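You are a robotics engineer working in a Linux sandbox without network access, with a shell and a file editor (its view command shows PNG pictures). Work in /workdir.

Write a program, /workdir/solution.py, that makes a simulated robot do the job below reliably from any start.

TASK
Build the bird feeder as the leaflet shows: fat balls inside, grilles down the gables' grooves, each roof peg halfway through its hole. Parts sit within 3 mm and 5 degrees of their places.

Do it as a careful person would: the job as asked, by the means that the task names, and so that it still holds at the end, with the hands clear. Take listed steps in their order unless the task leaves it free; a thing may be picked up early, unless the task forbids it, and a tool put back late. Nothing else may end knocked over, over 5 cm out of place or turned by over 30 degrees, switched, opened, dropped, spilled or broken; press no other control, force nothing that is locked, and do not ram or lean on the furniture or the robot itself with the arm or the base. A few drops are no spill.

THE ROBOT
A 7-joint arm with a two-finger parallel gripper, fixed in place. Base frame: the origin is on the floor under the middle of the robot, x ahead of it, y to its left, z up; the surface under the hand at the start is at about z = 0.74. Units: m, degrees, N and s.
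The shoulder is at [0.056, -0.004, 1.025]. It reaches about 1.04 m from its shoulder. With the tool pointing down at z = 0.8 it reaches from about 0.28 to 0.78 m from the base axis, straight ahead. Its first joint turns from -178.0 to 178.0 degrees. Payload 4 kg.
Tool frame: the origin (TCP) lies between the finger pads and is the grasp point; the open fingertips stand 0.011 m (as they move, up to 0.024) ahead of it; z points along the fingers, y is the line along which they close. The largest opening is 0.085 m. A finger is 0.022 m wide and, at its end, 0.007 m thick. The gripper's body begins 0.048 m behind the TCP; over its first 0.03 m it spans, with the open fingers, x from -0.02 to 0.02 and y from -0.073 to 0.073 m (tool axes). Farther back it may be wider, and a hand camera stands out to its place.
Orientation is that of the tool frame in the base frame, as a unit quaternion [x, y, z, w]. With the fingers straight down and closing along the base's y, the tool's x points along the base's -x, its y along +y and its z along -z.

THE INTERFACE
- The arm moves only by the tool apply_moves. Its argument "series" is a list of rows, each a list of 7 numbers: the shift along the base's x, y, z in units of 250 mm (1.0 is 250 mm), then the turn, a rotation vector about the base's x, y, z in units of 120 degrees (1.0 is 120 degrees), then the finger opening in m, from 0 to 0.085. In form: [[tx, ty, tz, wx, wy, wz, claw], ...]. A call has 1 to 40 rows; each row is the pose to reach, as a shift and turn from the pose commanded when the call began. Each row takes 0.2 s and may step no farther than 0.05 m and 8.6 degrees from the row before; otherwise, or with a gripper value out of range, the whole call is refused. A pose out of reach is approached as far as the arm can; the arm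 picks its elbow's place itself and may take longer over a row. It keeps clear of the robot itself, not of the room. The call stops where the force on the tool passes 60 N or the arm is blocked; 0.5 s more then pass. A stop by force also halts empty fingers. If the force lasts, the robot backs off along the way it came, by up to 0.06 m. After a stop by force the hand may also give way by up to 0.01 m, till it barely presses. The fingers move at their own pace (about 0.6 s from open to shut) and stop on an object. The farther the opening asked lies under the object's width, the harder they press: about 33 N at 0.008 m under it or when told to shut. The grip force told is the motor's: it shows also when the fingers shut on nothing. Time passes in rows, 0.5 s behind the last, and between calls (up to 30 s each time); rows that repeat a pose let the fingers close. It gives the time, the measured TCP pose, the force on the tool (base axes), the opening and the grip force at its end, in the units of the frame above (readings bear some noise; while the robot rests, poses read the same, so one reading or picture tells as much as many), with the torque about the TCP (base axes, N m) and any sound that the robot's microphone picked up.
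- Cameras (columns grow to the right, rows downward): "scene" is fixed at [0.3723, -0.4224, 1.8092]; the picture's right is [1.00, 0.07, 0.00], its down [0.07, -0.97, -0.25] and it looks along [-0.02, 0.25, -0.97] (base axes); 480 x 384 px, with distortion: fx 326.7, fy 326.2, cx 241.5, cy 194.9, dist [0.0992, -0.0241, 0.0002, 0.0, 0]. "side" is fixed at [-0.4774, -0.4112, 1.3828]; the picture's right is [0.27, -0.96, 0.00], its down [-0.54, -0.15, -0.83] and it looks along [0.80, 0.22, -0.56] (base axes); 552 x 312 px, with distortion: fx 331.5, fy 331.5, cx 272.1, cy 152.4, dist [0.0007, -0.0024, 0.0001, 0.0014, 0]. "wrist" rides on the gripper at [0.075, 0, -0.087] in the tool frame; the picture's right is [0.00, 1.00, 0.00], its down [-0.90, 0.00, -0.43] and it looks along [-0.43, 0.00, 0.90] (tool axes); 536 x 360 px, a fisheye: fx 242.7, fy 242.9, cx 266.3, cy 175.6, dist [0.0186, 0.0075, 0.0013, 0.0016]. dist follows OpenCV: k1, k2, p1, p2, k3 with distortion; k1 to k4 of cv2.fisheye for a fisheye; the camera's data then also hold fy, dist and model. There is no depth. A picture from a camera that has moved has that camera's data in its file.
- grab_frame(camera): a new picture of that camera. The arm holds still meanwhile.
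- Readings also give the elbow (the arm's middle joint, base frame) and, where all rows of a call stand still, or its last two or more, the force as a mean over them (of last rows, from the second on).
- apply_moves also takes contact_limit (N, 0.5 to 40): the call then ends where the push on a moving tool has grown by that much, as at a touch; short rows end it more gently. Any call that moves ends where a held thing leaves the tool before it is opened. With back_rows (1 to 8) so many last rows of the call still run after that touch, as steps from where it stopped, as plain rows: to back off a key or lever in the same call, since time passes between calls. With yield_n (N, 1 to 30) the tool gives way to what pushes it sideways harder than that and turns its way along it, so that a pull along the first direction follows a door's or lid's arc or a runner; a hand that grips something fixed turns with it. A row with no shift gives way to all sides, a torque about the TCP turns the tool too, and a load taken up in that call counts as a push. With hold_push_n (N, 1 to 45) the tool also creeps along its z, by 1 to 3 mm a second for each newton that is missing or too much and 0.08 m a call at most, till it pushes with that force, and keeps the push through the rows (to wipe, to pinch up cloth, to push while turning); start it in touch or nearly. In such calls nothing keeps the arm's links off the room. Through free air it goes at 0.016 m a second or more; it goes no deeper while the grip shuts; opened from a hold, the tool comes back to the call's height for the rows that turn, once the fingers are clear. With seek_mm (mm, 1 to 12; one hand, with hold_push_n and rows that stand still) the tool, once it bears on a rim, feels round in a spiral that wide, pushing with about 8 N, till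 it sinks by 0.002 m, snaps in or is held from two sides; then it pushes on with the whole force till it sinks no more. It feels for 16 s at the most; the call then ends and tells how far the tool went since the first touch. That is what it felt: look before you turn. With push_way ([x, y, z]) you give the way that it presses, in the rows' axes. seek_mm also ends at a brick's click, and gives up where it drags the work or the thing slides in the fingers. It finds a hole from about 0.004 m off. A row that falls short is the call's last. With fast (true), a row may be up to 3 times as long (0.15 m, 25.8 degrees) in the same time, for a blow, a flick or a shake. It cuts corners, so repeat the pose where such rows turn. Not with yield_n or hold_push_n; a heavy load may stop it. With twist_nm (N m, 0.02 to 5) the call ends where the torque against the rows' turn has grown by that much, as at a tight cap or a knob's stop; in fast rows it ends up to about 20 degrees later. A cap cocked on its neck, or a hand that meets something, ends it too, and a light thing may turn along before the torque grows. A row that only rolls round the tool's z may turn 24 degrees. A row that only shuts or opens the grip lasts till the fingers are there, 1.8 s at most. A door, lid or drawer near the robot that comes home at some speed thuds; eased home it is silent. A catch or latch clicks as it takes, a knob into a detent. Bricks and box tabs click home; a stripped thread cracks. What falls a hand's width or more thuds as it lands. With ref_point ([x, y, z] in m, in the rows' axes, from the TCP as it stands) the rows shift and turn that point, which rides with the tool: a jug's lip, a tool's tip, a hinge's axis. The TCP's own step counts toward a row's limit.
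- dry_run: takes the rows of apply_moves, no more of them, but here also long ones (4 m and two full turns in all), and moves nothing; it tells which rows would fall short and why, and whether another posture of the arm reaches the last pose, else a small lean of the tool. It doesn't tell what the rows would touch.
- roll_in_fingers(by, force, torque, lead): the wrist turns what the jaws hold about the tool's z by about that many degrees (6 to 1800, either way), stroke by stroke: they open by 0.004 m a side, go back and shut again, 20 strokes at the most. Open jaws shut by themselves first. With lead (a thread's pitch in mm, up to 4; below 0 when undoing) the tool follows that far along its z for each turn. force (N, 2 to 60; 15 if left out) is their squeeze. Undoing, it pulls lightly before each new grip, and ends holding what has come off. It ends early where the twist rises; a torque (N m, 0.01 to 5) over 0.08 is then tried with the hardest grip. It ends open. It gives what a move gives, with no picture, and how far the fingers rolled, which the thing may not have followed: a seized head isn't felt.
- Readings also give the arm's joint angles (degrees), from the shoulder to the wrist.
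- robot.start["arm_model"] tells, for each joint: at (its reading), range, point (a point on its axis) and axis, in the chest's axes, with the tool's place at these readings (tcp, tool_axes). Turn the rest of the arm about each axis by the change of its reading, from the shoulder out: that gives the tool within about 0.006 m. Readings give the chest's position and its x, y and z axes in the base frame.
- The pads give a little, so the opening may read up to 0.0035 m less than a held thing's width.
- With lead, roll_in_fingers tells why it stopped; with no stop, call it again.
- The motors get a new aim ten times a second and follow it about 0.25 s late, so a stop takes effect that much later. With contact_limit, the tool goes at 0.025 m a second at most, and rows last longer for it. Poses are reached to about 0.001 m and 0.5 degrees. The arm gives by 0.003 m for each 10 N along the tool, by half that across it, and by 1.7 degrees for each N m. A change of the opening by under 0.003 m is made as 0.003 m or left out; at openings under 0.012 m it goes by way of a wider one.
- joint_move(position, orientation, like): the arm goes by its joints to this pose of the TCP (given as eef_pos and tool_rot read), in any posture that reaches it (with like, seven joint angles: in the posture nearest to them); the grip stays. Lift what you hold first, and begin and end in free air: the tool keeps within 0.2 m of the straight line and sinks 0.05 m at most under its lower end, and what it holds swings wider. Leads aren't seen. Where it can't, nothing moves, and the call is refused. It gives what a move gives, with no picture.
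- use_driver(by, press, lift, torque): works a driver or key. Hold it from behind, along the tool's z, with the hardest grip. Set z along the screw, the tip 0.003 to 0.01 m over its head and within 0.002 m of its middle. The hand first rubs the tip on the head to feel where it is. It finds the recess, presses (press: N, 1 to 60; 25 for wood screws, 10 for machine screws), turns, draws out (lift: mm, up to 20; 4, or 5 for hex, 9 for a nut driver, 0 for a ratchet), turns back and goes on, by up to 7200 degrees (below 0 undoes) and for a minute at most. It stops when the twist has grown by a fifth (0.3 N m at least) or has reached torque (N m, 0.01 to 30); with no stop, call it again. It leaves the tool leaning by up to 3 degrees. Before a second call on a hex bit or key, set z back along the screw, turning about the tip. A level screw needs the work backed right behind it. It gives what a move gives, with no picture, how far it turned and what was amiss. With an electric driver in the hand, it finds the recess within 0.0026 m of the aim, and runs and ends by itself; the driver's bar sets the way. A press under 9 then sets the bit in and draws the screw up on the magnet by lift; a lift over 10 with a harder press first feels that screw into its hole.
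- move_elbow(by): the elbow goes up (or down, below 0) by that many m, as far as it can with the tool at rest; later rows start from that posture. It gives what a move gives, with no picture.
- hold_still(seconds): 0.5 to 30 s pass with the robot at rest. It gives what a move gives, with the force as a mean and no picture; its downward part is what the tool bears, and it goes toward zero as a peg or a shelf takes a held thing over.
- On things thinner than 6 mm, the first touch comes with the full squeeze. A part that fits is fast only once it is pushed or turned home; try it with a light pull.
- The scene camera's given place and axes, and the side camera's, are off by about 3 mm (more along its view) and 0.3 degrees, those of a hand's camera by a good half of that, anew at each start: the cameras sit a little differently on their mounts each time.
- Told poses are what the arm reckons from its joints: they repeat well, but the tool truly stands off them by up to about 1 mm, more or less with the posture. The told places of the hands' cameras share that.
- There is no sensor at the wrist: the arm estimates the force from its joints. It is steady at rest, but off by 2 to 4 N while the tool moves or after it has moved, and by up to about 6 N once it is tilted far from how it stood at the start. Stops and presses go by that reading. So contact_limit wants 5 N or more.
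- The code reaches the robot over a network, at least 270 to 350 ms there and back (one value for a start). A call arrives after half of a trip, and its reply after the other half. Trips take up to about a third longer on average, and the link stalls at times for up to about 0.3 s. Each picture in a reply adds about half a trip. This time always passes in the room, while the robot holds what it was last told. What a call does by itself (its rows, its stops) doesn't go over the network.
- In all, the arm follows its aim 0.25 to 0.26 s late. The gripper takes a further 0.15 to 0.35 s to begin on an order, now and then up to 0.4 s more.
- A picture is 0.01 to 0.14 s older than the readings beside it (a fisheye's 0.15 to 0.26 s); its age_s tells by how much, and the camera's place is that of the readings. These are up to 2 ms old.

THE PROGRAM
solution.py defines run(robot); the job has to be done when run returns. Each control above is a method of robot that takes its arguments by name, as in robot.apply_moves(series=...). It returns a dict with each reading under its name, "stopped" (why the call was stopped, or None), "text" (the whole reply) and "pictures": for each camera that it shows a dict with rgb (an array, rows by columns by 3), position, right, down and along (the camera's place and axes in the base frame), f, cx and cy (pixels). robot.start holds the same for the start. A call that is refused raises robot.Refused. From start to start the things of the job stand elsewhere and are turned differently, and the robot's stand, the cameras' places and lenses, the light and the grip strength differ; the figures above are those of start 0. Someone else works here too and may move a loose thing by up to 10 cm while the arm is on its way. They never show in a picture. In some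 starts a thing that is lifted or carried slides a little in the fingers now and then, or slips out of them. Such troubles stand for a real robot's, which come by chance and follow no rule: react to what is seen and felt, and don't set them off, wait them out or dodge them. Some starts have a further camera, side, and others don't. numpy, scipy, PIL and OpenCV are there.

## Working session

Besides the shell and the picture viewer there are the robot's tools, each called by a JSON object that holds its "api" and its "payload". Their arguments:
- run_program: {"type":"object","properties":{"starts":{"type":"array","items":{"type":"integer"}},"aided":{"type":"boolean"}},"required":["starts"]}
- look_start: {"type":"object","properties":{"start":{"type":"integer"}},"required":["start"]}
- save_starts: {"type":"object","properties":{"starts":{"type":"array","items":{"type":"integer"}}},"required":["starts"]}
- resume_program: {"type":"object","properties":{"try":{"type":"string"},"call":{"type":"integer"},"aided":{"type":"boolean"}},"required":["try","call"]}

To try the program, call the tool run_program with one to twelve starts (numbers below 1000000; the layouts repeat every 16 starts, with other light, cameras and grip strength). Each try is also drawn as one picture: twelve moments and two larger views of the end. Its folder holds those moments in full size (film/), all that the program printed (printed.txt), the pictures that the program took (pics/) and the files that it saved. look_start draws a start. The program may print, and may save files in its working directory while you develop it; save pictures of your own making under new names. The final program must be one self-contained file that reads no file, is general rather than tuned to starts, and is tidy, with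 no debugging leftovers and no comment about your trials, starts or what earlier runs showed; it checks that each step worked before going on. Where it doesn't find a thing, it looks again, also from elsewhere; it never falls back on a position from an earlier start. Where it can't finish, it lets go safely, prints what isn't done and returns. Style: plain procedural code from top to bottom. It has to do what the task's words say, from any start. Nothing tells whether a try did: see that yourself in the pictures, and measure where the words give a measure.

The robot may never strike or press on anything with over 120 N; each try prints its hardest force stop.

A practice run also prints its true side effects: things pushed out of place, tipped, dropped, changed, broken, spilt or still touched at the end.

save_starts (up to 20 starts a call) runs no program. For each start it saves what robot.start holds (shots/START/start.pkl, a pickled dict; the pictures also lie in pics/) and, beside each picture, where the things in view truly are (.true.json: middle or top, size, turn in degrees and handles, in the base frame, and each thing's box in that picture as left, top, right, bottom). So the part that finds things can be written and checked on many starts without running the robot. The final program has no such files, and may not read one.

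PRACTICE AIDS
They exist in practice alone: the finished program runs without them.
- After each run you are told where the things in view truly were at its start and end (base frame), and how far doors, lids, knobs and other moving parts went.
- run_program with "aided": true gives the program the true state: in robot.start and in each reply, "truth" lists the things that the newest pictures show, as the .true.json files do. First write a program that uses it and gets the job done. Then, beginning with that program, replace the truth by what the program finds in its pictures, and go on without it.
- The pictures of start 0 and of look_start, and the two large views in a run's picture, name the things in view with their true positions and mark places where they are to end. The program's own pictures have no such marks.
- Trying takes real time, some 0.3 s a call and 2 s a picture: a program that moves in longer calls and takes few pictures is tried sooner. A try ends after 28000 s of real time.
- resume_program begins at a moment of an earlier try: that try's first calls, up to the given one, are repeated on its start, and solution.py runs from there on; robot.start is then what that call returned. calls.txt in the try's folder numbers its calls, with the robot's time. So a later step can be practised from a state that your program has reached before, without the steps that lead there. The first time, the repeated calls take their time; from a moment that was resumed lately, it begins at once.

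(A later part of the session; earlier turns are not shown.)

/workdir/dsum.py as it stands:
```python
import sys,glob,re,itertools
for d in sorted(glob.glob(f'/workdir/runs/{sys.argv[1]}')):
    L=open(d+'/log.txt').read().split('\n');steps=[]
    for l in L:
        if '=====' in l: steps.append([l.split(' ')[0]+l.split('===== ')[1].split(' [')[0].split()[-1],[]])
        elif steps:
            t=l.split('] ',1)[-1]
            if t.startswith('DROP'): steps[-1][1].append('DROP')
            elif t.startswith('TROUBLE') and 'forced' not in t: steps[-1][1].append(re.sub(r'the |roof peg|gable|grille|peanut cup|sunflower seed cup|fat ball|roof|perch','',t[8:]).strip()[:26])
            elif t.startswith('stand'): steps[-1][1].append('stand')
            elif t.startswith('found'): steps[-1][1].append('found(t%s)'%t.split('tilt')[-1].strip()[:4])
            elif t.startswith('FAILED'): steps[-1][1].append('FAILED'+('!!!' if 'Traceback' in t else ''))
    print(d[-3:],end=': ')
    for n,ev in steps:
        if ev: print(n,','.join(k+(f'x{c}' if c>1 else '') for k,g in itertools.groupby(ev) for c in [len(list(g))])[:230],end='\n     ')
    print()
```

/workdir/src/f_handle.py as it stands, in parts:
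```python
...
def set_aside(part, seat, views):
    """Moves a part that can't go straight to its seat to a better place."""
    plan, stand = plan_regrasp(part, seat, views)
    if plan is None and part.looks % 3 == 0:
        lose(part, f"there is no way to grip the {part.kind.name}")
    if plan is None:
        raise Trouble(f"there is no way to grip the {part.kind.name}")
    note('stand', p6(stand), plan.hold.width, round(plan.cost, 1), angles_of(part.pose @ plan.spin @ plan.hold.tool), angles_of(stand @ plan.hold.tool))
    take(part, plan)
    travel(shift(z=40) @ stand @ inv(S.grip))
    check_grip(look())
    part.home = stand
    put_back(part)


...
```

{"api": "run_program", "payload": {"starts": [812,813,814,815,817,818,821,822,826,827], "aided": true}}

```text
start 812: the program ran to its end; ended at 3502 s after 1170 calls; force stops 0; side effects: none; picture: runs/028_start812/film.png
truly, at the start (base frame, m): green gable middle [0.686, -0.156, 0.832], turned -135.0 degrees; wire grille middle [0.6, -0.107, 0.792], turned -135.0 degrees; short roof peg middle [0.277, -0.281, 0.767], turned -135.0 degrees; long perch middle [0.392, -0.166, 0.767], turned -135.0 degrees; sunflower seed cup middle [0.574, 0.018, 0.767], turned -155.0 degrees; green gable middle [0.636, -0.205, 0.832], turned 45.0 degrees; wire grille middle [0.561, -0.068, 0.792], turned -135.0 degrees; short roof peg middle [0.245, -0.25, 0.767], turned -135.0 degrees; long perch middle [0.361, -0.134, 0.767], turned -135.0 degrees; peanut cup middle [0.483, 0.058, 0.763], turned 38.0 degrees; fat ball middle [0.187, -0.315, 0.781], turned -135.0 degrees; fat ball middle [0.131, -0.371, 0.781], turned -135.0 degrees; fat ball middle [0.074, -0.428, 0.781], turned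 -135.0 degrees; red feeder roof middle [0.23, -0.513, 0.78], turned -45.0 degrees; joinery board middle [0.393, -0.287, 0.759], turned -135.0 degrees; feeder floor middle [0.431, -0.326, 0.776], turned -135.0 degrees
truly, at the end (base frame, m): green gable middle [0.369, -0.387, 0.839], turned -135.0 degrees; wire grille middle [0.579, -0.091, 0.806], turned -135.0 degrees; short roof peg middle [0.37, -0.386, 0.9], turned -135.0 degrees; long perch middle [0.478, -0.373, 0.793], turned -135.0 degrees; sunflower seed cup middle [0.525, -0.233, 0.781], turned 97.0 degrees; green gable middle [0.494, -0.263, 0.838], turned 45.0 degrees; wire grille middle [0.561, -0.067, 0.792], turned -135.0 degrees; short roof peg middle [0.245, -0.25, 0.767], turned -135.0 degrees; long perch middle [0.385, -0.278, 0.793], turned -135.0 degrees; peanut cup middle [0.339, -0.419, 0.781], turned -34.0 degrees; fat ball middle [0.187, -0.315, 0.781], turned -135.0 degrees; fat ball middle [0.131, -0.371, 0.781], turned -135.0 degrees; fat ball middle [0.074, -0.428, 0.781], turned -135.0 degrees; red feeder roof middle [0.433, -0.325, 0.884], turned -135.0 degrees; joinery board middle [0.393, -0.287, 0.759], turned -135.0 degrees; feeder floor middle [0.431, -0.326, 0.776], turned -135.0 degrees

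start 813: the program ran to its end; ended at 1617 s after 690 calls; force stops 0; side effects: none; picture: runs/028_start813/film.png
truly, at the start (base frame, m): green gable middle [0.721, -0.12, 0.832], turned -135.0 degrees; wire grille middle [0.636, -0.072, 0.792], turned -135.0 degrees; short roof peg middle [0.312, -0.246, 0.767], turned -135.0 degrees; long perch middle [0.428, -0.131, 0.767], turned -135.0 degrees; sunflower seed cup middle [0.563, 0.105, 0.767], turned 131.0 degrees; green gable middle [0.672, -0.17, 0.832], turned 45.0 degrees; wire grille middle [0.597, -0.033, 0.792], turned -135.0 degrees; short roof peg middle [0.281, -0.214, 0.767], turned -135.0 degrees; long perch middle [0.396, -0.099, 0.767], turned -135.0 degrees; peanut cup middle [0.735, -0.049, 0.767], turned 14.0 degrees; fat ball middle [0.275, -0.328, 0.776], turned -145.0 degrees; fat ball middle [0.166, -0.336, 0.781], turned -135.0 degrees; fat ball middle [0.053, -0.392, 0.776], turned 104.0 degrees; red feeder roof middle [0.265, -0.477, 0.78], turned -45.0 degrees; joinery board middle [0.428, -0.251, 0.759], turned -135.0 degrees; feeder floor middle [0.467, -0.29, 0.776], turned -135.0 degrees
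truly, at the end (base frame, m): green gable middle [0.404, -0.352, 0.838], turned -135.0 degrees; wire grille middle [0.55, -0.057, 0.771], turned -41.0 degrees; short roof peg middle [0.362, -0.275, 0.757], turned -135.0 degrees; long perch middle [0.514, -0.336, 0.793], turned -135.0 degrees; sunflower seed cup middle [0.56, -0.196, 0.781], turned -169.0 degrees; green gable middle [0.528, -0.227, 0.839], turned 45.0 degrees; wire grille middle [0.487, -0.313, 0.816], turned -135.0 degrees; short roof peg middle [0.528, -0.228, 0.9], turned -135.0 degrees; long perch middle [0.42, -0.243, 0.793], turned -135.0 degrees; peanut cup middle [0.373, -0.383, 0.781], turned 16.0 degrees; fat ball middle [0.275, -0.328, 0.776], turned -145.0 degrees; fat ball middle [0.166, -0.336, 0.781], turned -135.0 degrees; fat ball middle [0.053, -0.392, 0.776], turned 104.0 degrees; red feeder roof middle [0.467, -0.29, 0.884], turned 45.0 degrees; joinery board middle [0.428, -0.251, 0.759], turned -135.0 degrees; feeder floor middle [0.467, -0.29, 0.776], turned -135.0 degrees

start 814: the program ran to its end; ended at 2973 s after 1058 calls; force stops 0; side effects: none; picture: runs/028_start814/film.png
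truly, at the start (base frame, m): green gable middle [0.757, -0.085, 0.832], turned -135.0 degrees; wire grille middle [0.671, -0.036, 0.792], turned -135.0 degrees; short roof peg middle [0.348, -0.211, 0.767], turned -135.0 degrees; long perch middle [0.463, -0.096, 0.767], turned -135.0 degrees; sunflower seed cup middle [0.56, 0.075, 0.767], turned 52.0 degrees; green gable middle [0.707, -0.134, 0.832], turned 45.0 degrees; wire grille middle [0.632, 0.003, 0.792], turned -135.0 degrees; short roof peg middle [0.316, -0.179, 0.767], turned -135.0 degrees; long perch middle [0.431, -0.064, 0.767], turned -135.0 degrees; peanut cup middle [0.428, 0.007, 0.762], turned -160.0 degrees; fat ball middle [0.258, -0.244, 0.781], turned -135.0 degrees; fat ball middle [0.201, -0.301, 0.781], turned -135.0 degrees; fat ball middle [0.145, -0.357, 0.781], turned -135.0 degrees; red feeder roof middle [0.3, -0.442, 0.78], turned -45.0 degrees
truly, at the end (base frame, m): green gable middle [0.44, -0.317, 0.838], turned -135.0 degrees; wire grille middle [0.523, -0.278, 0.816], turned 45.0 degrees; short roof peg middle [0.563, -0.194, 0.9], turned 45.0 degrees; long perch middle [0.549, -0.302, 0.793], turned -135.0 degrees; sunflower seed cup middle [0.596, -0.162, 0.781], turned -85.0 degrees; green gable middle [0.564, -0.193, 0.838], turned 45.0 degrees; wire grille middle [0.479, -0.234, 0.816], turned 45.0 degrees; short roof peg middle [0.316, -0.179, 0.767], turned -135.0 degrees; long perch middle [0.456, -0.208, 0.793], turned -135.0 degrees; peanut cup middle [0.409, -0.348, 0.781], turned 125.0 degrees; fat ball middle [0.258, -0.244, 0.781], turned -135.0 degrees; fat ball middle [0.201, -0.301, 0.781], turned -135.0 degrees; fat ball middle [0.145, -0.357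, 0.781], turned -135.0 degrees; red feeder roof middle [0.404, -0.393, 0.826], turned -35.0 degrees; joinery board middle [0.463, -0.216, 0.759], turned -135.0 degrees; feeder floor middle [0.502, -0.255, 0.776], turned -135.0 degrees

start 815: the program ran to its end; ended at 1730 s after 705 calls; force stops 0; side effects: none; picture: runs/028_start815/film.png
truly, at the start (base frame, m): green gable middle [0.686, -0.085, 0.832], turned -135.0 degrees; wire grille middle [0.6, -0.036, 0.792], turned -135.0 degrees; short roof peg middle [0.277, -0.211, 0.767], turned -135.0 degrees; long perch middle [0.392, -0.096, 0.767], turned -135.0 degrees; sunflower seed cup middle [0.704, -0.011, 0.767], turned -24.0 degrees; green gable middle [0.636, -0.134, 0.832], turned 45.0 degrees; wire grille middle [0.561, 0.003, 0.792], turned -135.0 degrees; short roof peg middle [0.245, -0.179, 0.767], turned -135.0 degrees; long perch middle [0.361, -0.064, 0.767], turned -135.0 degrees; peanut cup middle [0.742, -0.077, 0.767], turned -113.0 degrees; fat ball middle [0.187, -0.244, 0.781], turned -135.0 degrees; fat ball middle [0.131, -0.301, 0.781], turned -135.0 degrees; fat ball middle [0.035, -0.34, 0.776], turned 111.0 degrees; red feeder roof middle [0.23, -0.442, 0.78], turned -45.0 degrees
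truly, at the end (base frame, m): green gable middle [0.369, -0.317, 0.838], turned -135.0 degrees; wire grille middle [0.494, -0.02, 0.774], turned 138.0 degrees; short roof peg middle [0.369, -0.317, 0.9], turned -135.0 degrees; long perch middle [0.479, -0.301, 0.793], turned -135.0 degrees; sunflower seed cup middle [0.524, -0.162, 0.781], turned 82.0 degrees; green gable middle [0.494, -0.192, 0.838], turned 46.0 degrees; wire grille middle [0.455, -0.276, 0.816], turned -135.0 degrees; short roof peg middle [0.245, -0.179, 0.767], turned -135.0 degrees; long perch middle [0.385, -0.208, 0.793], turned -135.0 degrees; peanut cup middle [0.338, -0.347, 0.781], turned -73.0 degrees; fat ball middle [0.187, -0.244, 0.781], turned -135.0 degrees; fat ball middle [0.131, -0.301, 0.781], turned -135.0 degrees; fat ball middle [0.035, -0.34, 0.776], turned 111.0 degrees; red feeder roof middle [0.267, -0.477, 0.78], turned 1.0 degrees; joinery board middle [0.393, -0.216, 0.759], turned -135.0 degrees; feeder floor middle [0.432, -0.255, 0.776], turned -135.0 degrees

start 817: the program ran to its end; ended at 1186 s after 511 calls; force stops 0; side effects: none; picture: runs/028_start817/film.png
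truly, at the start (base frame, m): green gable middle [0.651, -0.12, 0.832], turned -135.0 degrees; wire grille middle [0.565, -0.072, 0.792], turned -135.0 degrees; short roof peg middle [0.242, -0.246, 0.767], turned -135.0 degrees; long perch middle [0.357, -0.131, 0.767], turned -135.0 degrees; sunflower seed cup middle [0.52, 0.087, 0.767], turned 69.0 degrees; green gable middle [0.601, -0.17, 0.832], turned 45.0 degrees; wire grille middle [0.526, -0.033, 0.792], turned -135.0 degrees; short roof peg middle [0.21, -0.214, 0.767], turned -135.0 degrees; long perch middle [0.325, -0.099, 0.767], turned -135.0 degrees; peanut cup middle [0.455, 0.049, 0.767], turned 136.0 degrees; fat ball middle [0.152, -0.279, 0.781], turned -135.0 degrees; fat ball middle [0.095, -0.336, 0.781], turned -135.0 degrees; fat ball middle [0.0, -0.41, 0.776], turned -168.0 degrees; red feeder roof middle [0.194, -0.477, 0.78], turned -45.0 degrees; joinery board middle [0.357, -0.251, 0.759], turned -135.0 degrees; feeder floor middle [0.396, -0.29, 0.776], turned -135.0 degrees
truly, at the end (base frame, m): green gable middle [0.334, -0.353, 0.838], turned -135.0 degrees; wire grille middle [0.417, -0.313, 0.816], turned -135.0 degrees; short roof peg middle [0.458, -0.228, 0.9], turned -135.0 degrees; long perch middle [0.444, -0.336, 0.793], turned -135.0 degrees; sunflower seed cup middle [0.49, -0.197, 0.781], turned -47.0 degrees; green gable middle [0.458, -0.228, 0.839], turned 45.0 degrees; wire grille middle [0.374, -0.27, 0.816], turned -135.0 degrees; short roof peg middle [0.21, -0.214, 0.767], turned -135.0 degrees; long perch middle [0.35, -0.243, 0.793], turned -135.0 degrees; peanut cup middle [0.303, -0.383, 0.781], turned 124.0 degrees; fat ball middle [0.152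, -0.279, 0.781], turned -135.0 degrees; fat ball middle [0.095, -0.336, 0.781], turned -135.0 degrees; fat ball middle [0.0, -0.41, 0.776], turned -168.0 degrees; red feeder roof middle [0.396, -0.29, 0.884], turned 45.0 degrees; joinery board middle [0.357, -0.251, 0.759], turned -135.0 degrees; feeder floor middle [0.396, -0.29, 0.776], turned -135.0 degrees

start 818: the program ran to its end; ended at 2995 s after 1039 calls; force stops 0; side effects: feeder cup on the floor; picture: runs/028_start818/film.png
truly, at the start (base frame, m): green gable middle [0.595, 0.425, 0.832], turned -90.0 degrees; wire grille middle [0.5, 0.399, 0.792], turned -90.0 degrees; short roof peg middle [0.395, 0.047, 0.767], turned -90.0 degrees; long perch middle [0.395, 0.21, 0.767], turned -90.0 degrees; sunflower seed cup middle [0.294, 0.234, 0.761], turned -163.0 degrees; green gable middle [0.595, 0.355, 0.832], turned 90.0 degrees; wire grille middle [0.445, 0.399, 0.792], turned -90.0 degrees; short roof peg middle [0.35, 0.047, 0.767], turned -90.0 degrees; long perch middle [0.35, 0.21, 0.767], turned -90.0 degrees; peanut cup middle [0.366, 0.408, 0.767], turned 151.0 degrees; fat ball middle [0.355, -0.04, 0.781], turned -90.0 degrees; fat ball middle [0.355, -0.12, 0.781], turned -90.0 degrees; fat ball middle [0.36, -0.295, 0.764], turned 37.0 degrees; red feeder roof middle [0.539, -0.174, 0.78], turned 167.0 degrees; feeder floor middle [0.535, 0.125, 0.776], turned -90.0 degrees; joinery board middle [0.48, 0.125, 0.759], turned -90.0 degrees
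truly, at the end (base frame, m): green gable middle [0.535, 0.037, 0.838], turned -90.0 degrees; wire grille middle [0.566, 0.124, 0.816], turned 90.0 degrees; short roof peg middle [0.395, 0.047, 0.767], turned -90.0 degrees; long perch middle [0.601, 0.125, 0.793], turned -90.0 degrees; sunflower seed cup middle [0.224, 0.241, 0.015], turned -141.0 degrees; green gable middle [0.535, 0.213, 0.838], turned 90.0 degrees; wire grille middle [0.335, 0.043, 0.818], turned 108.0 degrees; short roof peg middle [0.35, 0.047, 0.767], turned -90.0 degrees; long perch middle [0.469, 0.124, 0.793], turned 90.0 degrees; peanut cup middle [0.536, -0.007, 0.781], turned -172.0 degrees; fat ball middle [0.357, -0.046, 0.784], turned -92.0 degrees; fat ball middle [0.355, -0.12, 0.781], turned -90.0 degrees; fat ball middle [0.36, -0.295, 0.764], turned 37.0 degrees; red feeder roof middle [0.539, -0.174, 0.78], turned 167.0 degrees; joinery board middle [0.48, 0.125, 0.759], turned -90.0 degrees; feeder floor middle [0.535, 0.125, 0.776], turned -90.0 degrees

start 821: the program ran to its end; ended at 1284 s after 563 calls; force stops 0; side effects: none; picture: runs/028_start821/film.png
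truly, at the start (base frame, m): green gable middle [0.495, 0.375, 0.832], turned -90.0 degrees; wire grille middle [0.4, 0.349, 0.792], turned -90.0 degrees; short roof peg middle [0.295, -0.003, 0.767], turned -90.0 degrees; long perch middle [0.295, 0.16, 0.767], turned -90.0 degrees; sunflower seed cup middle [0.265, 0.455, 0.763], turned 133.0 degrees; green gable middle [0.495, 0.305, 0.832], turned 90.0 degrees; wire grille middle [0.345, 0.349, 0.792], turned -90.0 degrees; short roof peg middle [0.25, -0.003, 0.767], turned -90.0 degrees; long perch middle [0.25, 0.16, 0.767], turned -90.0 degrees; peanut cup middle [0.177, 0.298, 0.76], turned 102.0 degrees; fat ball middle [0.255, -0.09, 0.781], turned -90.0 degrees; fat ball middle [0.218, -0.283, 0.776], turned 29.0 degrees; fat ball middle [0.39, -0.319, 0.764], turned 8.0 degrees; red feeder roof middle [0.425, -0.2, 0.78], turned 0.0 degrees
truly, at the end (base frame, m): green gable middle [0.435, -0.014, 0.839], turned -90.0 degrees; wire grille middle [0.405, 0.073, 0.816], turned -90.0 degrees; short roof peg middle [0.435, 0.164, 0.9], turned 90.0 degrees; long perch middle [0.501, 0.074, 0.793], turned -90.0 degrees; sunflower seed cup middle [0.436, 0.208, 0.781], turned -160.0 degrees; green gable middle [0.435, 0.163, 0.838], turned 90.0 degrees; wire grille middle [0.466, 0.073, 0.816], turned -90.0 degrees; short roof peg middle [0.25, -0.003, 0.767], turned -90.0 degrees; long perch middle [0.369, 0.075, 0.793], turned -90.0 degrees; peanut cup middle [0.435, -0.058, 0.781], turned -107.0 degrees; fat ball middle [0.255, -0.09, 0.781], turned -90.0 degrees; fat ball middle [0.218, -0.283, 0.776], turned 29.0 degrees; fat ball middle [0.39, -0.319, 0.764], turned 8.0 degrees; red feeder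 roof middle [0.434, 0.075, 0.884], turned -90.0 degrees; joinery board middle [0.38, 0.075, 0.759], turned -90.0 degrees; feeder floor middle [0.435, 0.075, 0.776], turned -90.0 degrees

start 822: the program ran to its end; ended at 1382 s after 571 calls; force stops 0; side effects: none; picture: runs/028_start822/film.png
truly, at the start (base frame, m): green gable middle [0.686, -0.085, 0.832], turned -135.0 degrees; wire grille middle [0.6, -0.036, 0.792], turned -135.0 degrees; short roof peg middle [0.277, -0.211, 0.767], turned -135.0 degrees; long perch middle [0.392, -0.096, 0.767], turned -135.0 degrees; sunflower seed cup middle [0.715, 0.008, 0.761], turned -92.0 degrees; green gable middle [0.636, -0.134, 0.832], turned 45.0 degrees; wire grille middle [0.561, 0.003, 0.792], turned -135.0 degrees; short roof peg middle [0.245, -0.179, 0.767], turned -135.0 degrees; long perch middle [0.361, -0.064, 0.767], turned -135.0 degrees; peanut cup middle [0.499, 0.008, 0.767], turned -68.0 degrees; fat ball middle [0.187, -0.244, 0.781], turned -135.0 degrees; fat ball middle [0.131, -0.301, 0.781], turned -135.0 degrees; fat ball middle [-0.054, -0.399, 0.764], turned -164.0 degrees; red feeder roof middle [0.23, -0.442, 0.78], turned -45.0 degrees; feeder floor middle [0.431, -0.255, 0.776], turned -135.0 degrees; joinery board middle [0.393, -0.216, 0.759], turned -135.0 degrees
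truly, at the end (base frame, m): green gable middle [0.369, -0.317, 0.838], turned -135.0 degrees; wire grille middle [0.477, -0.035, 0.786], turned -47.0 degrees; short roof peg middle [0.494, -0.192, 0.9], turned -135.0 degrees; long perch middle [0.478, -0.301, 0.793], turned -135.0 degrees; sunflower seed cup middle [0.525, -0.161, 0.781], turned 118.0 degrees; green gable middle [0.494, -0.192, 0.838], turned 45.0 degrees; wire grille middle [0.453, -0.278, 0.816], turned -135.0 degrees; short roof peg middle [0.245, -0.179, 0.767], turned -135.0 degrees; long perch middle [0.385, -0.208, 0.793], turned -135.0 degrees; peanut cup middle [0.337, -0.347, 0.781], turned 77.0 degrees; fat ball middle [0.187, -0.244, 0.781], turned -135.0 degrees; fat ball middle [0.131, -0.3, 0.781], turned -135.0 degrees; fat ball middle [-0.054, -0.399, 0.764], turned -164.0 degrees; red feeder roof middle [0.431, -0.254, 0.884], turned -135.0 degrees; joinery board middle [0.393, -0.216, 0.759], turned -135.0 degrees; feeder floor middle [0.431, -0.255, 0.776], turned -135.0 degrees

start 826: the program ran to its end; ended at 1202 s after 504 calls; force stops 0; side effects: none; picture: runs/028_start826/film.png
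truly, at the start (base frame, m): green gable middle [0.545, 0.375, 0.832], turned -90.0 degrees; wire grille middle [0.45, 0.349, 0.792], turned -90.0 degrees; short roof peg middle [0.345, -0.003, 0.767], turned -90.0 degrees; long perch middle [0.345, 0.16, 0.767], turned -90.0 degrees; sunflower seed cup middle [0.297, 0.429, 0.767], turned 94.0 degrees; green gable middle [0.545, 0.305, 0.832], turned 90.0 degrees; wire grille middle [0.395, 0.349, 0.792], turned -90.0 degrees; short roof peg middle [0.3, -0.003, 0.767], turned -90.0 degrees; long perch middle [0.3, 0.16, 0.767], turned -90.0 degrees; peanut cup middle [0.235, 0.155, 0.755], turned 166.0 degrees; fat ball middle [0.305, -0.09, 0.781], turned -90.0 degrees; fat ball middle [0.305, -0.17, 0.781], turned -90.0 degrees; fat ball middle [0.242, -0.375, 0.764], turned -104.0 degrees; red feeder roof middle [0.475, -0.2, 0.78], turned 0.0 degrees; feeder floor middle [0.485, 0.075, 0.776], turned -90.0 degrees; joinery board middle [0.43, 0.075, 0.759], turned -90.0 degrees
truly, at the end (base frame, m): green gable middle [0.485, -0.014, 0.838], turned -90.0 degrees; wire grille middle [0.516, 0.073, 0.816], turned -90.0 degrees; short roof peg middle [0.485, 0.162, 0.9], turned 90.0 degrees; long perch middle [0.551, 0.075, 0.793], turned -90.0 degrees; sunflower seed cup middle [0.486, 0.207, 0.781], turned -122.0 degrees; green gable middle [0.485, 0.163, 0.839], turned 90.0 degrees; wire grille middle [0.455, 0.073, 0.816], turned -90.0 degrees; short roof peg middle [0.3, -0.003, 0.767], turned -90.0 degrees; long perch middle [0.419, 0.075, 0.793], turned -90.0 degrees; peanut cup middle [0.485, -0.056, 0.781], turned 94.0 degrees; fat ball middle [0.305, -0.09, 0.781], turned -90.0 degrees;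 fat ball middle [0.305, -0.17, 0.781], turned -90.0 degrees; fat ball middle [0.242, -0.375, 0.764], turned -104.0 degrees; red feeder roof middle [0.485, 0.075, 0.884], turned 90.0 degrees; joinery board middle [0.43, 0.075, 0.759], turned -90.0 degrees; feeder floor middle [0.485, 0.075, 0.776], turned -90.0 degrees

start 827: the program ran to its end; ended at 5888 s after 2018 calls; force stops 0; side effects: none; picture: runs/028_start827/film.png
truly, at the start (base frame, m): green gable middle [0.495, 0.425, 0.832], turned -90.0 degrees; wire grille middle [0.4, 0.399, 0.792], turned -90.0 degrees; short roof peg middle [0.295, 0.047, 0.767], turned -90.0 degrees; long perch middle [0.295, 0.21, 0.767], turned -90.0 degrees; sunflower seed cup middle [0.199, 0.437, 0.762], turned -119.0 degrees; green gable middle [0.495, 0.355, 0.832], turned 90.0 degrees; wire grille middle [0.345, 0.399, 0.792], turned -90.0 degrees; short roof peg middle [0.25, 0.047, 0.767], turned -90.0 degrees; long perch middle [0.25, 0.21, 0.767], turned -90.0 degrees; peanut cup middle [0.453, 0.475, 0.767], turned -21.0 degrees; fat ball middle [0.255, -0.04, 0.781], turned -90.0 degrees; fat ball middle [0.255, -0.12, 0.781], turned -90.0 degrees; fat ball middle [0.193, -0.251, 0.764], turned -35.0 degrees; red feeder roof middle [0.425, -0.15, 0.78], turned 0.0 degrees; bird feeder leaflet middle [0.675, 0.054, 0.873], turned -91.0 degrees; feeder floor middle [0.435, 0.125, 0.776], turned -90.0 degrees
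truly, at the end (base frame, m): green gable middle [0.434, 0.042, 0.839], turned -90.0 degrees; wire grille middle [0.373, 0.392, 0.806], turned -90.0 degrees; short roof peg middle [0.434, 0.211, 0.9], turned 90.0 degrees; long perch middle [0.501, 0.126, 0.793], turned -90.0 degrees; sunflower seed cup middle [0.435, 0.257, 0.781], turned -52.0 degrees; green gable middle [0.434, 0.213, 0.838], turned 90.0 degrees; wire grille middle [0.344, 0.399, 0.792], turned -90.0 degrees; short roof peg middle [0.25, 0.047, 0.767], turned -90.0 degrees; long perch middle [0.369, 0.126, 0.793], turned -90.0 degrees; peanut cup middle [0.435, -0.006, 0.781], turned -57.0 degrees; fat ball middle [0.255, -0.04, 0.781], turned -90.0 degrees; fat ball middle [0.255, -0.12, 0.781], turned -90.0 degrees; fat ball middle [0.193, -0.251, 0.764], turned -35.0 degrees; red feeder roof middle [0.454, -0.052, 0.826], turned 27.0 degrees; joinery board middle [0.38, 0.125, 0.759], turned -90.0 degrees; feeder floor middle [0.435, 0.125, 0.776], turned -90.0 degrees
```

```bash
cd /workdir; python dsum.py '028*' | sed 's/there is no way to grip/nogrip/g; s/isn.t where it was/gone/g' | cut -c1-250 | grep -v "^ *$"; cat runs/028*/log.txt | grep " elbow" | awk 'NR%25==1' | cut -c1-170; cat runs/028*/log.txt | grep -c " elbow"; grep -c " joints" runs/028*/log.txt | tr '\n' ' '
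```

```text
812: [28/13]gable stopped in row 6: held thi,found(t0)
     [198/59]cup DROP,found(t0)
     [248/73]grille DROP,found(t44),nogripx5,found(t44),hand met something on its ,gone,found(t44),hand met something on its ,gone,found(t44),hand met something on its ,gone,found(t44),hand m
     [530/182]grille hand met something on its ,found(t44),fingers missed,found(t44),hand met something on its ,gone,hand met something on its x2,found(t44),gone,found(t44),gone,found(t44),hand met something o
     [1056/391]roof DROP,found(t0)
     [1107/405]peg DROP,found(t0)
813: [151/45]cup DROP,found(t0)
     [271/71]grille DROP,found(t10),nogrip
     [350/95]grille nogrip,gone,found(t0),nogripx3,found(t10),DROP,found(t84),standx2,gone,found(t90),standx4,gone,FAILED
     [572/162]roof DROP,found(t0)
     [623/176]peg DROP,found(t155),nogrip
814: [141/45]cup DROP,found(t90),stand
     [239/71]grille DROP,found(t10)
     [314/93]grille DROP,found(t0)
     [369/108]roof DROP,a  wasn't foundx2,found(t51),gone,found(t51),gone,a  wasn't foundx9,FAILED
     [966/349]peg DROP,found(t0)
815: [271/70]cup DROP,found(t0),stopped in row 1: held thi,found(t0)
     [339/90]grille DROP,found(t90),nogrip
     [402/107]grille nogripx2,found(t90),nogripx2,gone,found(t90),nogripx3,found(t90),nogripx3,found(t90),stand,gone,found(t86),stand,fingers missed,FAILED
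     [526/153]roof DROP,found(t180),nogripx3,found(t180),nogripx3,found(t180),nogripx3,found(t180),nogripx3,found(t180),nogrip,FAILED
     [644/197]peg DROP,found(t0)
817: [180/46]cup DROP,found(t0)
     [267/68]grille DROP,found(t0)
     [343/90]grille DROP,found(t0)
     [399/105]roof DROP,found(t0)
     [449/119]peg DROP,found(t17)
818: [166/45]cup DROP,found(t0),gone,a  wasn't foundx5,found(t0),gone,a  wasn't foundx6,FAILED
     [748/278]grille DROP,found(t0)
     [809/295]grille DROP,found(t80),stand,arm fell shortx12,FAILED
     [911/308]roof arm fell shortx14,FAILED
     [970/308]peg arm fell shortx14,FAILED
821: [161/45]cup DROP,found(t0)
     [246/67]grille DROP,found(t0),arm fell short
     [324/89]grille DROP,found(t101),standx2
     [430/112]roof stopped in row 6: held thi,found(t0),DROP,found(t0)
     [501/132]peg DROP,found(t19)
822: [147/45]cup DROP,found(t35)
     [226/67]grille DROP,found(t71),nogrip
     [287/84]grille stand,stopped in row 2: held thi,found(t74),stand,DROP,found(t94),standx2,hand met something on its ,stand,hand met something on its ,stand,hand met something on its ,nogrip,stand,hand met something on its ,stand,
     [455/133]roof DROP,found(t19)
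     [510/147]peg DROP,found(t0)
826: [156/45]cup DROP,found(t180),stand,no free way
     [278/73]grille DROP,found(t10)
     [334/88]grille DROP,found(t0)
     [394/103]roof DROP,found(t0)
     [445/117]peg DROP,found(t0)
827: [166/47]cup DROP,found(t32)
     [245/69]grille DROP,found(t44),nogrip,hand met something on its ,nogrip,hand met something on its ,nogrip,hand met something on its ,found(t44),gone,found(t44),hand met something o
     [600/198]grille hand met something on its x4,found(t44),fingers missed,hand met something on its x2,found(t44),gone,hand met something on its x5,found(t44),nogrip,FAILED
     [1354/482]roof DROP,found(t53),gone,found(t53),gone,a  wasn't foundx2,found(t53),gone,a  wasn't foundx2,found(t53),nogripx3,found(t53),gone,found(t53),gone,fo
     [1805/653]peg DROP,found(t23),doesn't go in
[25/11]  elbow [0.0, 44.8, 45.0] [-13.1, 39.8, 21.1] [0.75 0.55 0.19 0.12 -0.13 -0.01] clock: 55.7 eef_pos: [0.511, -0.2453, 0.8628] tool_rot: [-0.
[589/205]  elbow [-60.9, 48.6, -27.4] [-59.3, 47.9, -23.1] [0.42 0.31 0.3 0.04 0.11 0.09] clock: 1659.9 eef_pos: [0.4535, -0.4684, 0.9563] tool_rot: [
[932/343]  elbow [-53.5, 12.8, -42.2] [-53.5, 12.9, -42.2] [0.57 0.63 -0.2 0.18 0.29 -0.12] clock: 2848.2 eef_pos: [0.3719, -0.0989, 0.9558] tool_rot: [
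[256/74]  elbow [8.5, 51.1, 27.5] [4.3, 50.4, 15.6] [-0.42 0.79 0.8 0.21 -0.09 0.3] clock: 607.5 eef_pos: [0.6974, -0.0125, 0.9568] tool_rot: [-
[647/219]  elbow [-39.3, 23.1, -47.2] [-32.8, 20.5, -37.4] [0.93 0.67 -0.1 -0.03 -0.25 -0.16] clock: 1785.1 eef_pos: [0.4446, -0.0317, 0.9559] tool_rot: [
[910/326]  elbow [-46.5, 38.1, -28.9] [-42.9, 36.7, -21.7] [0.79 -0.91 0.7 0.02 0.26 0.09] clock: 2588.6 eef_pos: [0.5212, -0.2738, 0.9567] tool_rot: [
[566/163]  elbow [-66.9, 40.0, 26.4] [-73.0, 38.9, 15.2] [0.15 0.05 -0.19 0.22 0.06 -0.06] clock: 1389.3 eef_pos: [0.2519, -0.4886, 0.9319] tool_rot: [
[257/80]  elbow [-21.3, 51.8, -28.9] [-10.1, 48.8, 3.1] [-0.95 0.49 -0.1 0.08 0.08 -0.1] clock: 631.0 eef_pos: [0.6779, -0.1211, 0.9559] tool_rot: [0
[566/208]  elbow [8.4, 38.9, 49.9] [-4.1, 34.0, 25.8] [0.69 0.14 0.6 0.32 0. -0.1] clock: 1763.0 eef_pos: [0.5559, -0.1695, 0.9566] tool_rot: [
[72/22]  elbow [51.6, 34.8, 30.4] [46.4, 33.7, 21.1] [0.65 -0.04 0.33 0. -0.05 0.29] clock: 170.9 eef_pos: [0.4938, 0.376, 0.9711] tool_rot: [0.7
[525/138]  elbow [37.6, 15.2, 46.9] [17.9, 12.6, 22.4] [-0.09 0.21 -0.01 0. -0.05 0.23] clock: 1202.1 eef_pos: [0.2685, -0.0132, 0.8474] tool_rot: [
[208/58]  elbow [69.6, 26.0, 35.8] [63.5, 24.6, 27.2] [-0.19 -0.7 -0.27 0.11 -0.05 -0.04] clock: 490.4 eef_pos: [0.2867, 0.3113, 0.8542] tool_rot: [0.
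[365/111]  elbow [-5.6, 20.6, 42.2] [-14.2, 18.7, 30.0] [-0.1 -0.2 0.4 0.08 -0.08 -0.16] clock: 880.4 eef_pos: [0.3776, -0.2391, 0.9549] tool_rot: [0
[565/187]  elbow [-4.8, 23.4, -30.8] [4.4, 21.4, -17.7] [-0.14 -0.17 0. 0. 0.23 -0.38] clock: 1581.7 eef_pos: [0.4594, 0.1267, 0.956] tool_rot: [1.
[769/261]  elbow [18.8, 30.3, 25.9] [10.4, 29.1, 12.4] [0.29 1.19 0.2 0. 0.16 0.14] clock: 2252.9 eef_pos: [0.5517, 0.0243, 0.9562] tool_rot: [0
[969/336]  elbow [-14.0, -9.9, -25.7] [-14.0, -9.8, -25.6] [-0.15 -0.42 -0.5 -0.31 0.36 0.1] clock: 2935.8 eef_pos: [0.2425, 0.0586, 0.9555] tool_rot: [0
[1151/405]  elbow [31.1, 55.4, -39.6] [40.6, 50.7, -14.0] [0.43 -0.92 0.12 0.02 0.06 -0.35] clock: 3559.4 eef_pos: [0.3636, 0.4071, 0.9224] tool_rot: [0
[1356/482]  elbow [-15.4, 25.6, 25.2] [-15.1, 25.4, 25.3] [0.67 -0.49 0.2 -0.06 0.03 -0.09] clock: 4215.8 eef_pos: [0.4243, -0.1552, 0.933] tool_rot: [0
[1515/540]  elbow [-5.5, 23.9, -32.6] [0.8, 22.1, -23.2] [0.76 -0.28 0.8 -0. -0.46 -0.04] clock: 4628.3 eef_pos: [0.4593, 0.1258, 0.9568] tool_rot: [1
[1699/612]  elbow [-25.4, 16.9, -26.8] [-25.4, 17.0, -26.8] [-0.12 0.2 0.33 -0.24 0.09 -0.34] clock: 5174.6 eef_pos: [0.4125, -0.0404, 0.9634] tool_rot: [
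496
runs/028_start812/log.txt:2 runs/028_start813/log.txt:0 runs/028_start814/log.txt:1 runs/028_start815/log.txt:11 runs/028_start817/log.txt:1 runs/028_start818/log.txt:316 runs/028_start821/log.txt:28 runs/028_start822/log.txt:1 runs/028_start826/log.txt:0 runs/028_start827/log.txt:42 
```

```bash
cd /workdir; ls; wc -l src/*.py; cat build.py; cat tail_log.py
```

```text
build.py
cam.py
dev.py
drops.py
dsum.py
e1.py
e2.py
e3.py
e4.py
fall_new.py
final_err.py
fitdev.py
grille_set.pkl
grille_set2.pkl
lg.sh
m1.py
m2.py
m3.py
m4.py
m5.py
mkresume.py
moves.py
moves2.py
nogrip.py
pics
runs
shots
slides.py
solution.py
src
src_023
src_026
start0
sub.py
summ.py
t1.py
t10.py
t2.py
t3.py
t4.py
t5.py
t6.py
t7.py
t8.py
t9.py
t_bench.py
t_col.py
t_cups.py
t_fall.py
t_fall2.py
t_fall3.py
t_fit.py
t_fit2.py
t_g.py
t_g3.py
t_g4.py
t_g5.py
t_grille.py
t_grille2.py
t_gset.py
t_leaf.py
t_mesh.py
t_peg.py
t_rack.py
t_regrasp.py
t_route.py
t_search.py
t_sup.py
t_survey.py
t_time.py
t_v1.py
t_why.py
t_why2.py
t_why3.py
t_why4.py
t_zoom.py
tail_data.py
tail_dropdata.py
tail_droptest.py
tail_exp1.py
tail_exp2.py
tail_log.py
tail_resume.py
tr.py
v
vs.py
x1.py
x2.py
x3.py
x4.py
x5.py
xlib.py
  144 src/a_geometry.py
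  193 src/b_models.py
  432 src/c_sight.py
  181 src/d_motion.py
  195 src/e_find.py
  401 src/f_handle.py
  141 src/g_run.py
 1687 total
import sys,glob
s=''.join(open(f).read() for f in sorted(glob.glob('/workdir/src/*.py')))
for t in sys.argv[1:]: s+=open(f'/workdir/tail_{t}.py').read()
open('/workdir/solution.py','w').write(s); compile(s,'s','exec'); print(len(s.splitlines()),'lines')


# ---- development logging
import pickle, time, traceback, os
np.set_printoptions(suppress=True, linewidth=220, precision=2)
def p6(T): return np.r_[T[:3, 3], Rotation.from_matrix(T[:3, :3]).as_rotvec(degrees=True)].round(2)
LOG = Record(n=0, last=None, t0=time.time(), pics=0, clock=0)
KINDS = {k.name: k for k in (FLOOR, GABLE, BALL, PERCH, PEG, SEED_CUP, NUT_CUP, GRILLE, ROOF)}
TRUE = {'floor': ('feeder floor', 0), 'gable': ('green gable', -62.5), 'fat ball': ('fat ball', 0), 'perch': ('long perch', 0), 'roof peg': ('short roof peg', 0),
        'sunflower seed cup': ('sunflower seed cup', 0), 'peanut cup': ('peanut cup', 0), 'grille': ('wire grille', 0), 'roof': ('red feeder roof', 10)}
def note(*a):
    with open('log.txt', 'a') as f: f.write(f'[{LOG.n}/{LOG.pics}] ' + ' '.join(str(x) for x in a).replace('  ', ' ').replace('  ', ' ').replace('[ ', '[').replace(' ]', ']') + '\n')
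def true_of(kind, T):
    name, dz = TRUE[kind.name]
    c = [(inv(S.bench) @ shift(*np.array(t['centre']) * 1000) @ turn(z=t['yaw']) @ shift(z=dz), t.get('tilt', 0)) for t in LOG.last or [] if t['name'] == name]
    return min(c, key=lambda P: norm((P[0] - T)[:3, 3])) if c else (None, None)
def off(kind, T):
    P, t = true_of(kind, T)
    return '' if P is None else f'vs truth {(T - P)[:3, 3].round(1)} yaw {wrap(bearing(T[:3, 0]) - bearing(P[:3, 0])):.0f} tilt {t}'
def true_seat(kind, T):
    P, t = true_of(kind, T); F, _ = true_of(FLOOR, np.eye(4))
    return '' if P is None else f'TRUE {P[:3, 3].round(1)} yaw {bearing(P[:3, 0]):.0f} tilt {t} floor {None if F is None else F[:3, 3].round(1)}'
def dump(name='log.pkl', **k):
    with open(name, 'ab') as f: pickle.dump(k, f)
def state():
    return dict(bench=S.bench, mount_error=S.mount_error, white=getattr(S, 'white', None), grip=getattr(S, 'grip', None), aim=S.aim, tool=S.tool, opening=S.opening, width=S.width,
                held=next((i for i, p in enumerate(S.parts) if p is S.held), None), parts=[(p.kind.name, p.pose, p.seat) for p in S.parts], homes=[p.home for p in S.parts], slots=[p.slot for p in S.parts], hold=getattr(S, 'hold', None), racks=S.racks, floor_measured=getattr(S, 'floor_measured', None))
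def checkpoint(kind, seat):
    note('=====', kind.name, seat[:3, 3], 'call', LOG.n, 'real', round(time.time() - LOG.t0), 'cpu', round(time.process_time()), 'clock', LOG.clock)
    dump('check.pkl', call=LOG.n, **state())
class Spy:
    def __init__(self, robot): self.robot = robot; self.start = robot.start; self.Refused = robot.Refused
    def __getattr__(self, name):
        def call(**k):
            r = getattr(self.robot, name)(**k); LOG.n += 1; LOG.clock = r.get('clock', LOG.clock)
            if name == 'grab_frame':
                pic = dict(r['pictures'][k['camera']]); pic['rgb'] = cv2.imencode('.png', pic['rgb'])[1]
                LOG.last = r.get('truth'); LOG.pics += 1
                dump(call=LOG.n, pic=pic, truth=r.get('truth'), **state())
            else:
                q = r.get('joint angles')
                if q is not None and (q[1] < -8 or abs(q[2]) > 85 or abs(q[6]) > 168 or q[5] < 8 or abs(q[4]) > 120 or q[3] > 144.5): note('   joints', q, p6(S.aim)[:3], angles_of(S.aim))
                extra = [l for l in r['text'].split('\n') if 'sound' in l.lower() or 'heard' in l.lower()]
                if extra or (r.get('stopped') and 'as much as was asked' not in r['stopped']): note('   !!', r.get('stopped'), extra and extra[0][:200], r['ft_force'])
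                elif r.get('stopped'): note('   stop', r['stopped'][:22], 'of', len(k['series']), 'limit', k.get('contact_limit'), r['ft_force'], r['ft_torque'])
            return r
        return call
real_run = run
def run(robot):
    try: real_run(Spy(robot))
    except Exception:
        note(traceback.format_exc()); print(traceback.format_exc()[-80:])
    note('END real', round(time.time() - LOG.t0), 'cpu', round(time.process_time()), 'clock', LOG.clock)
```

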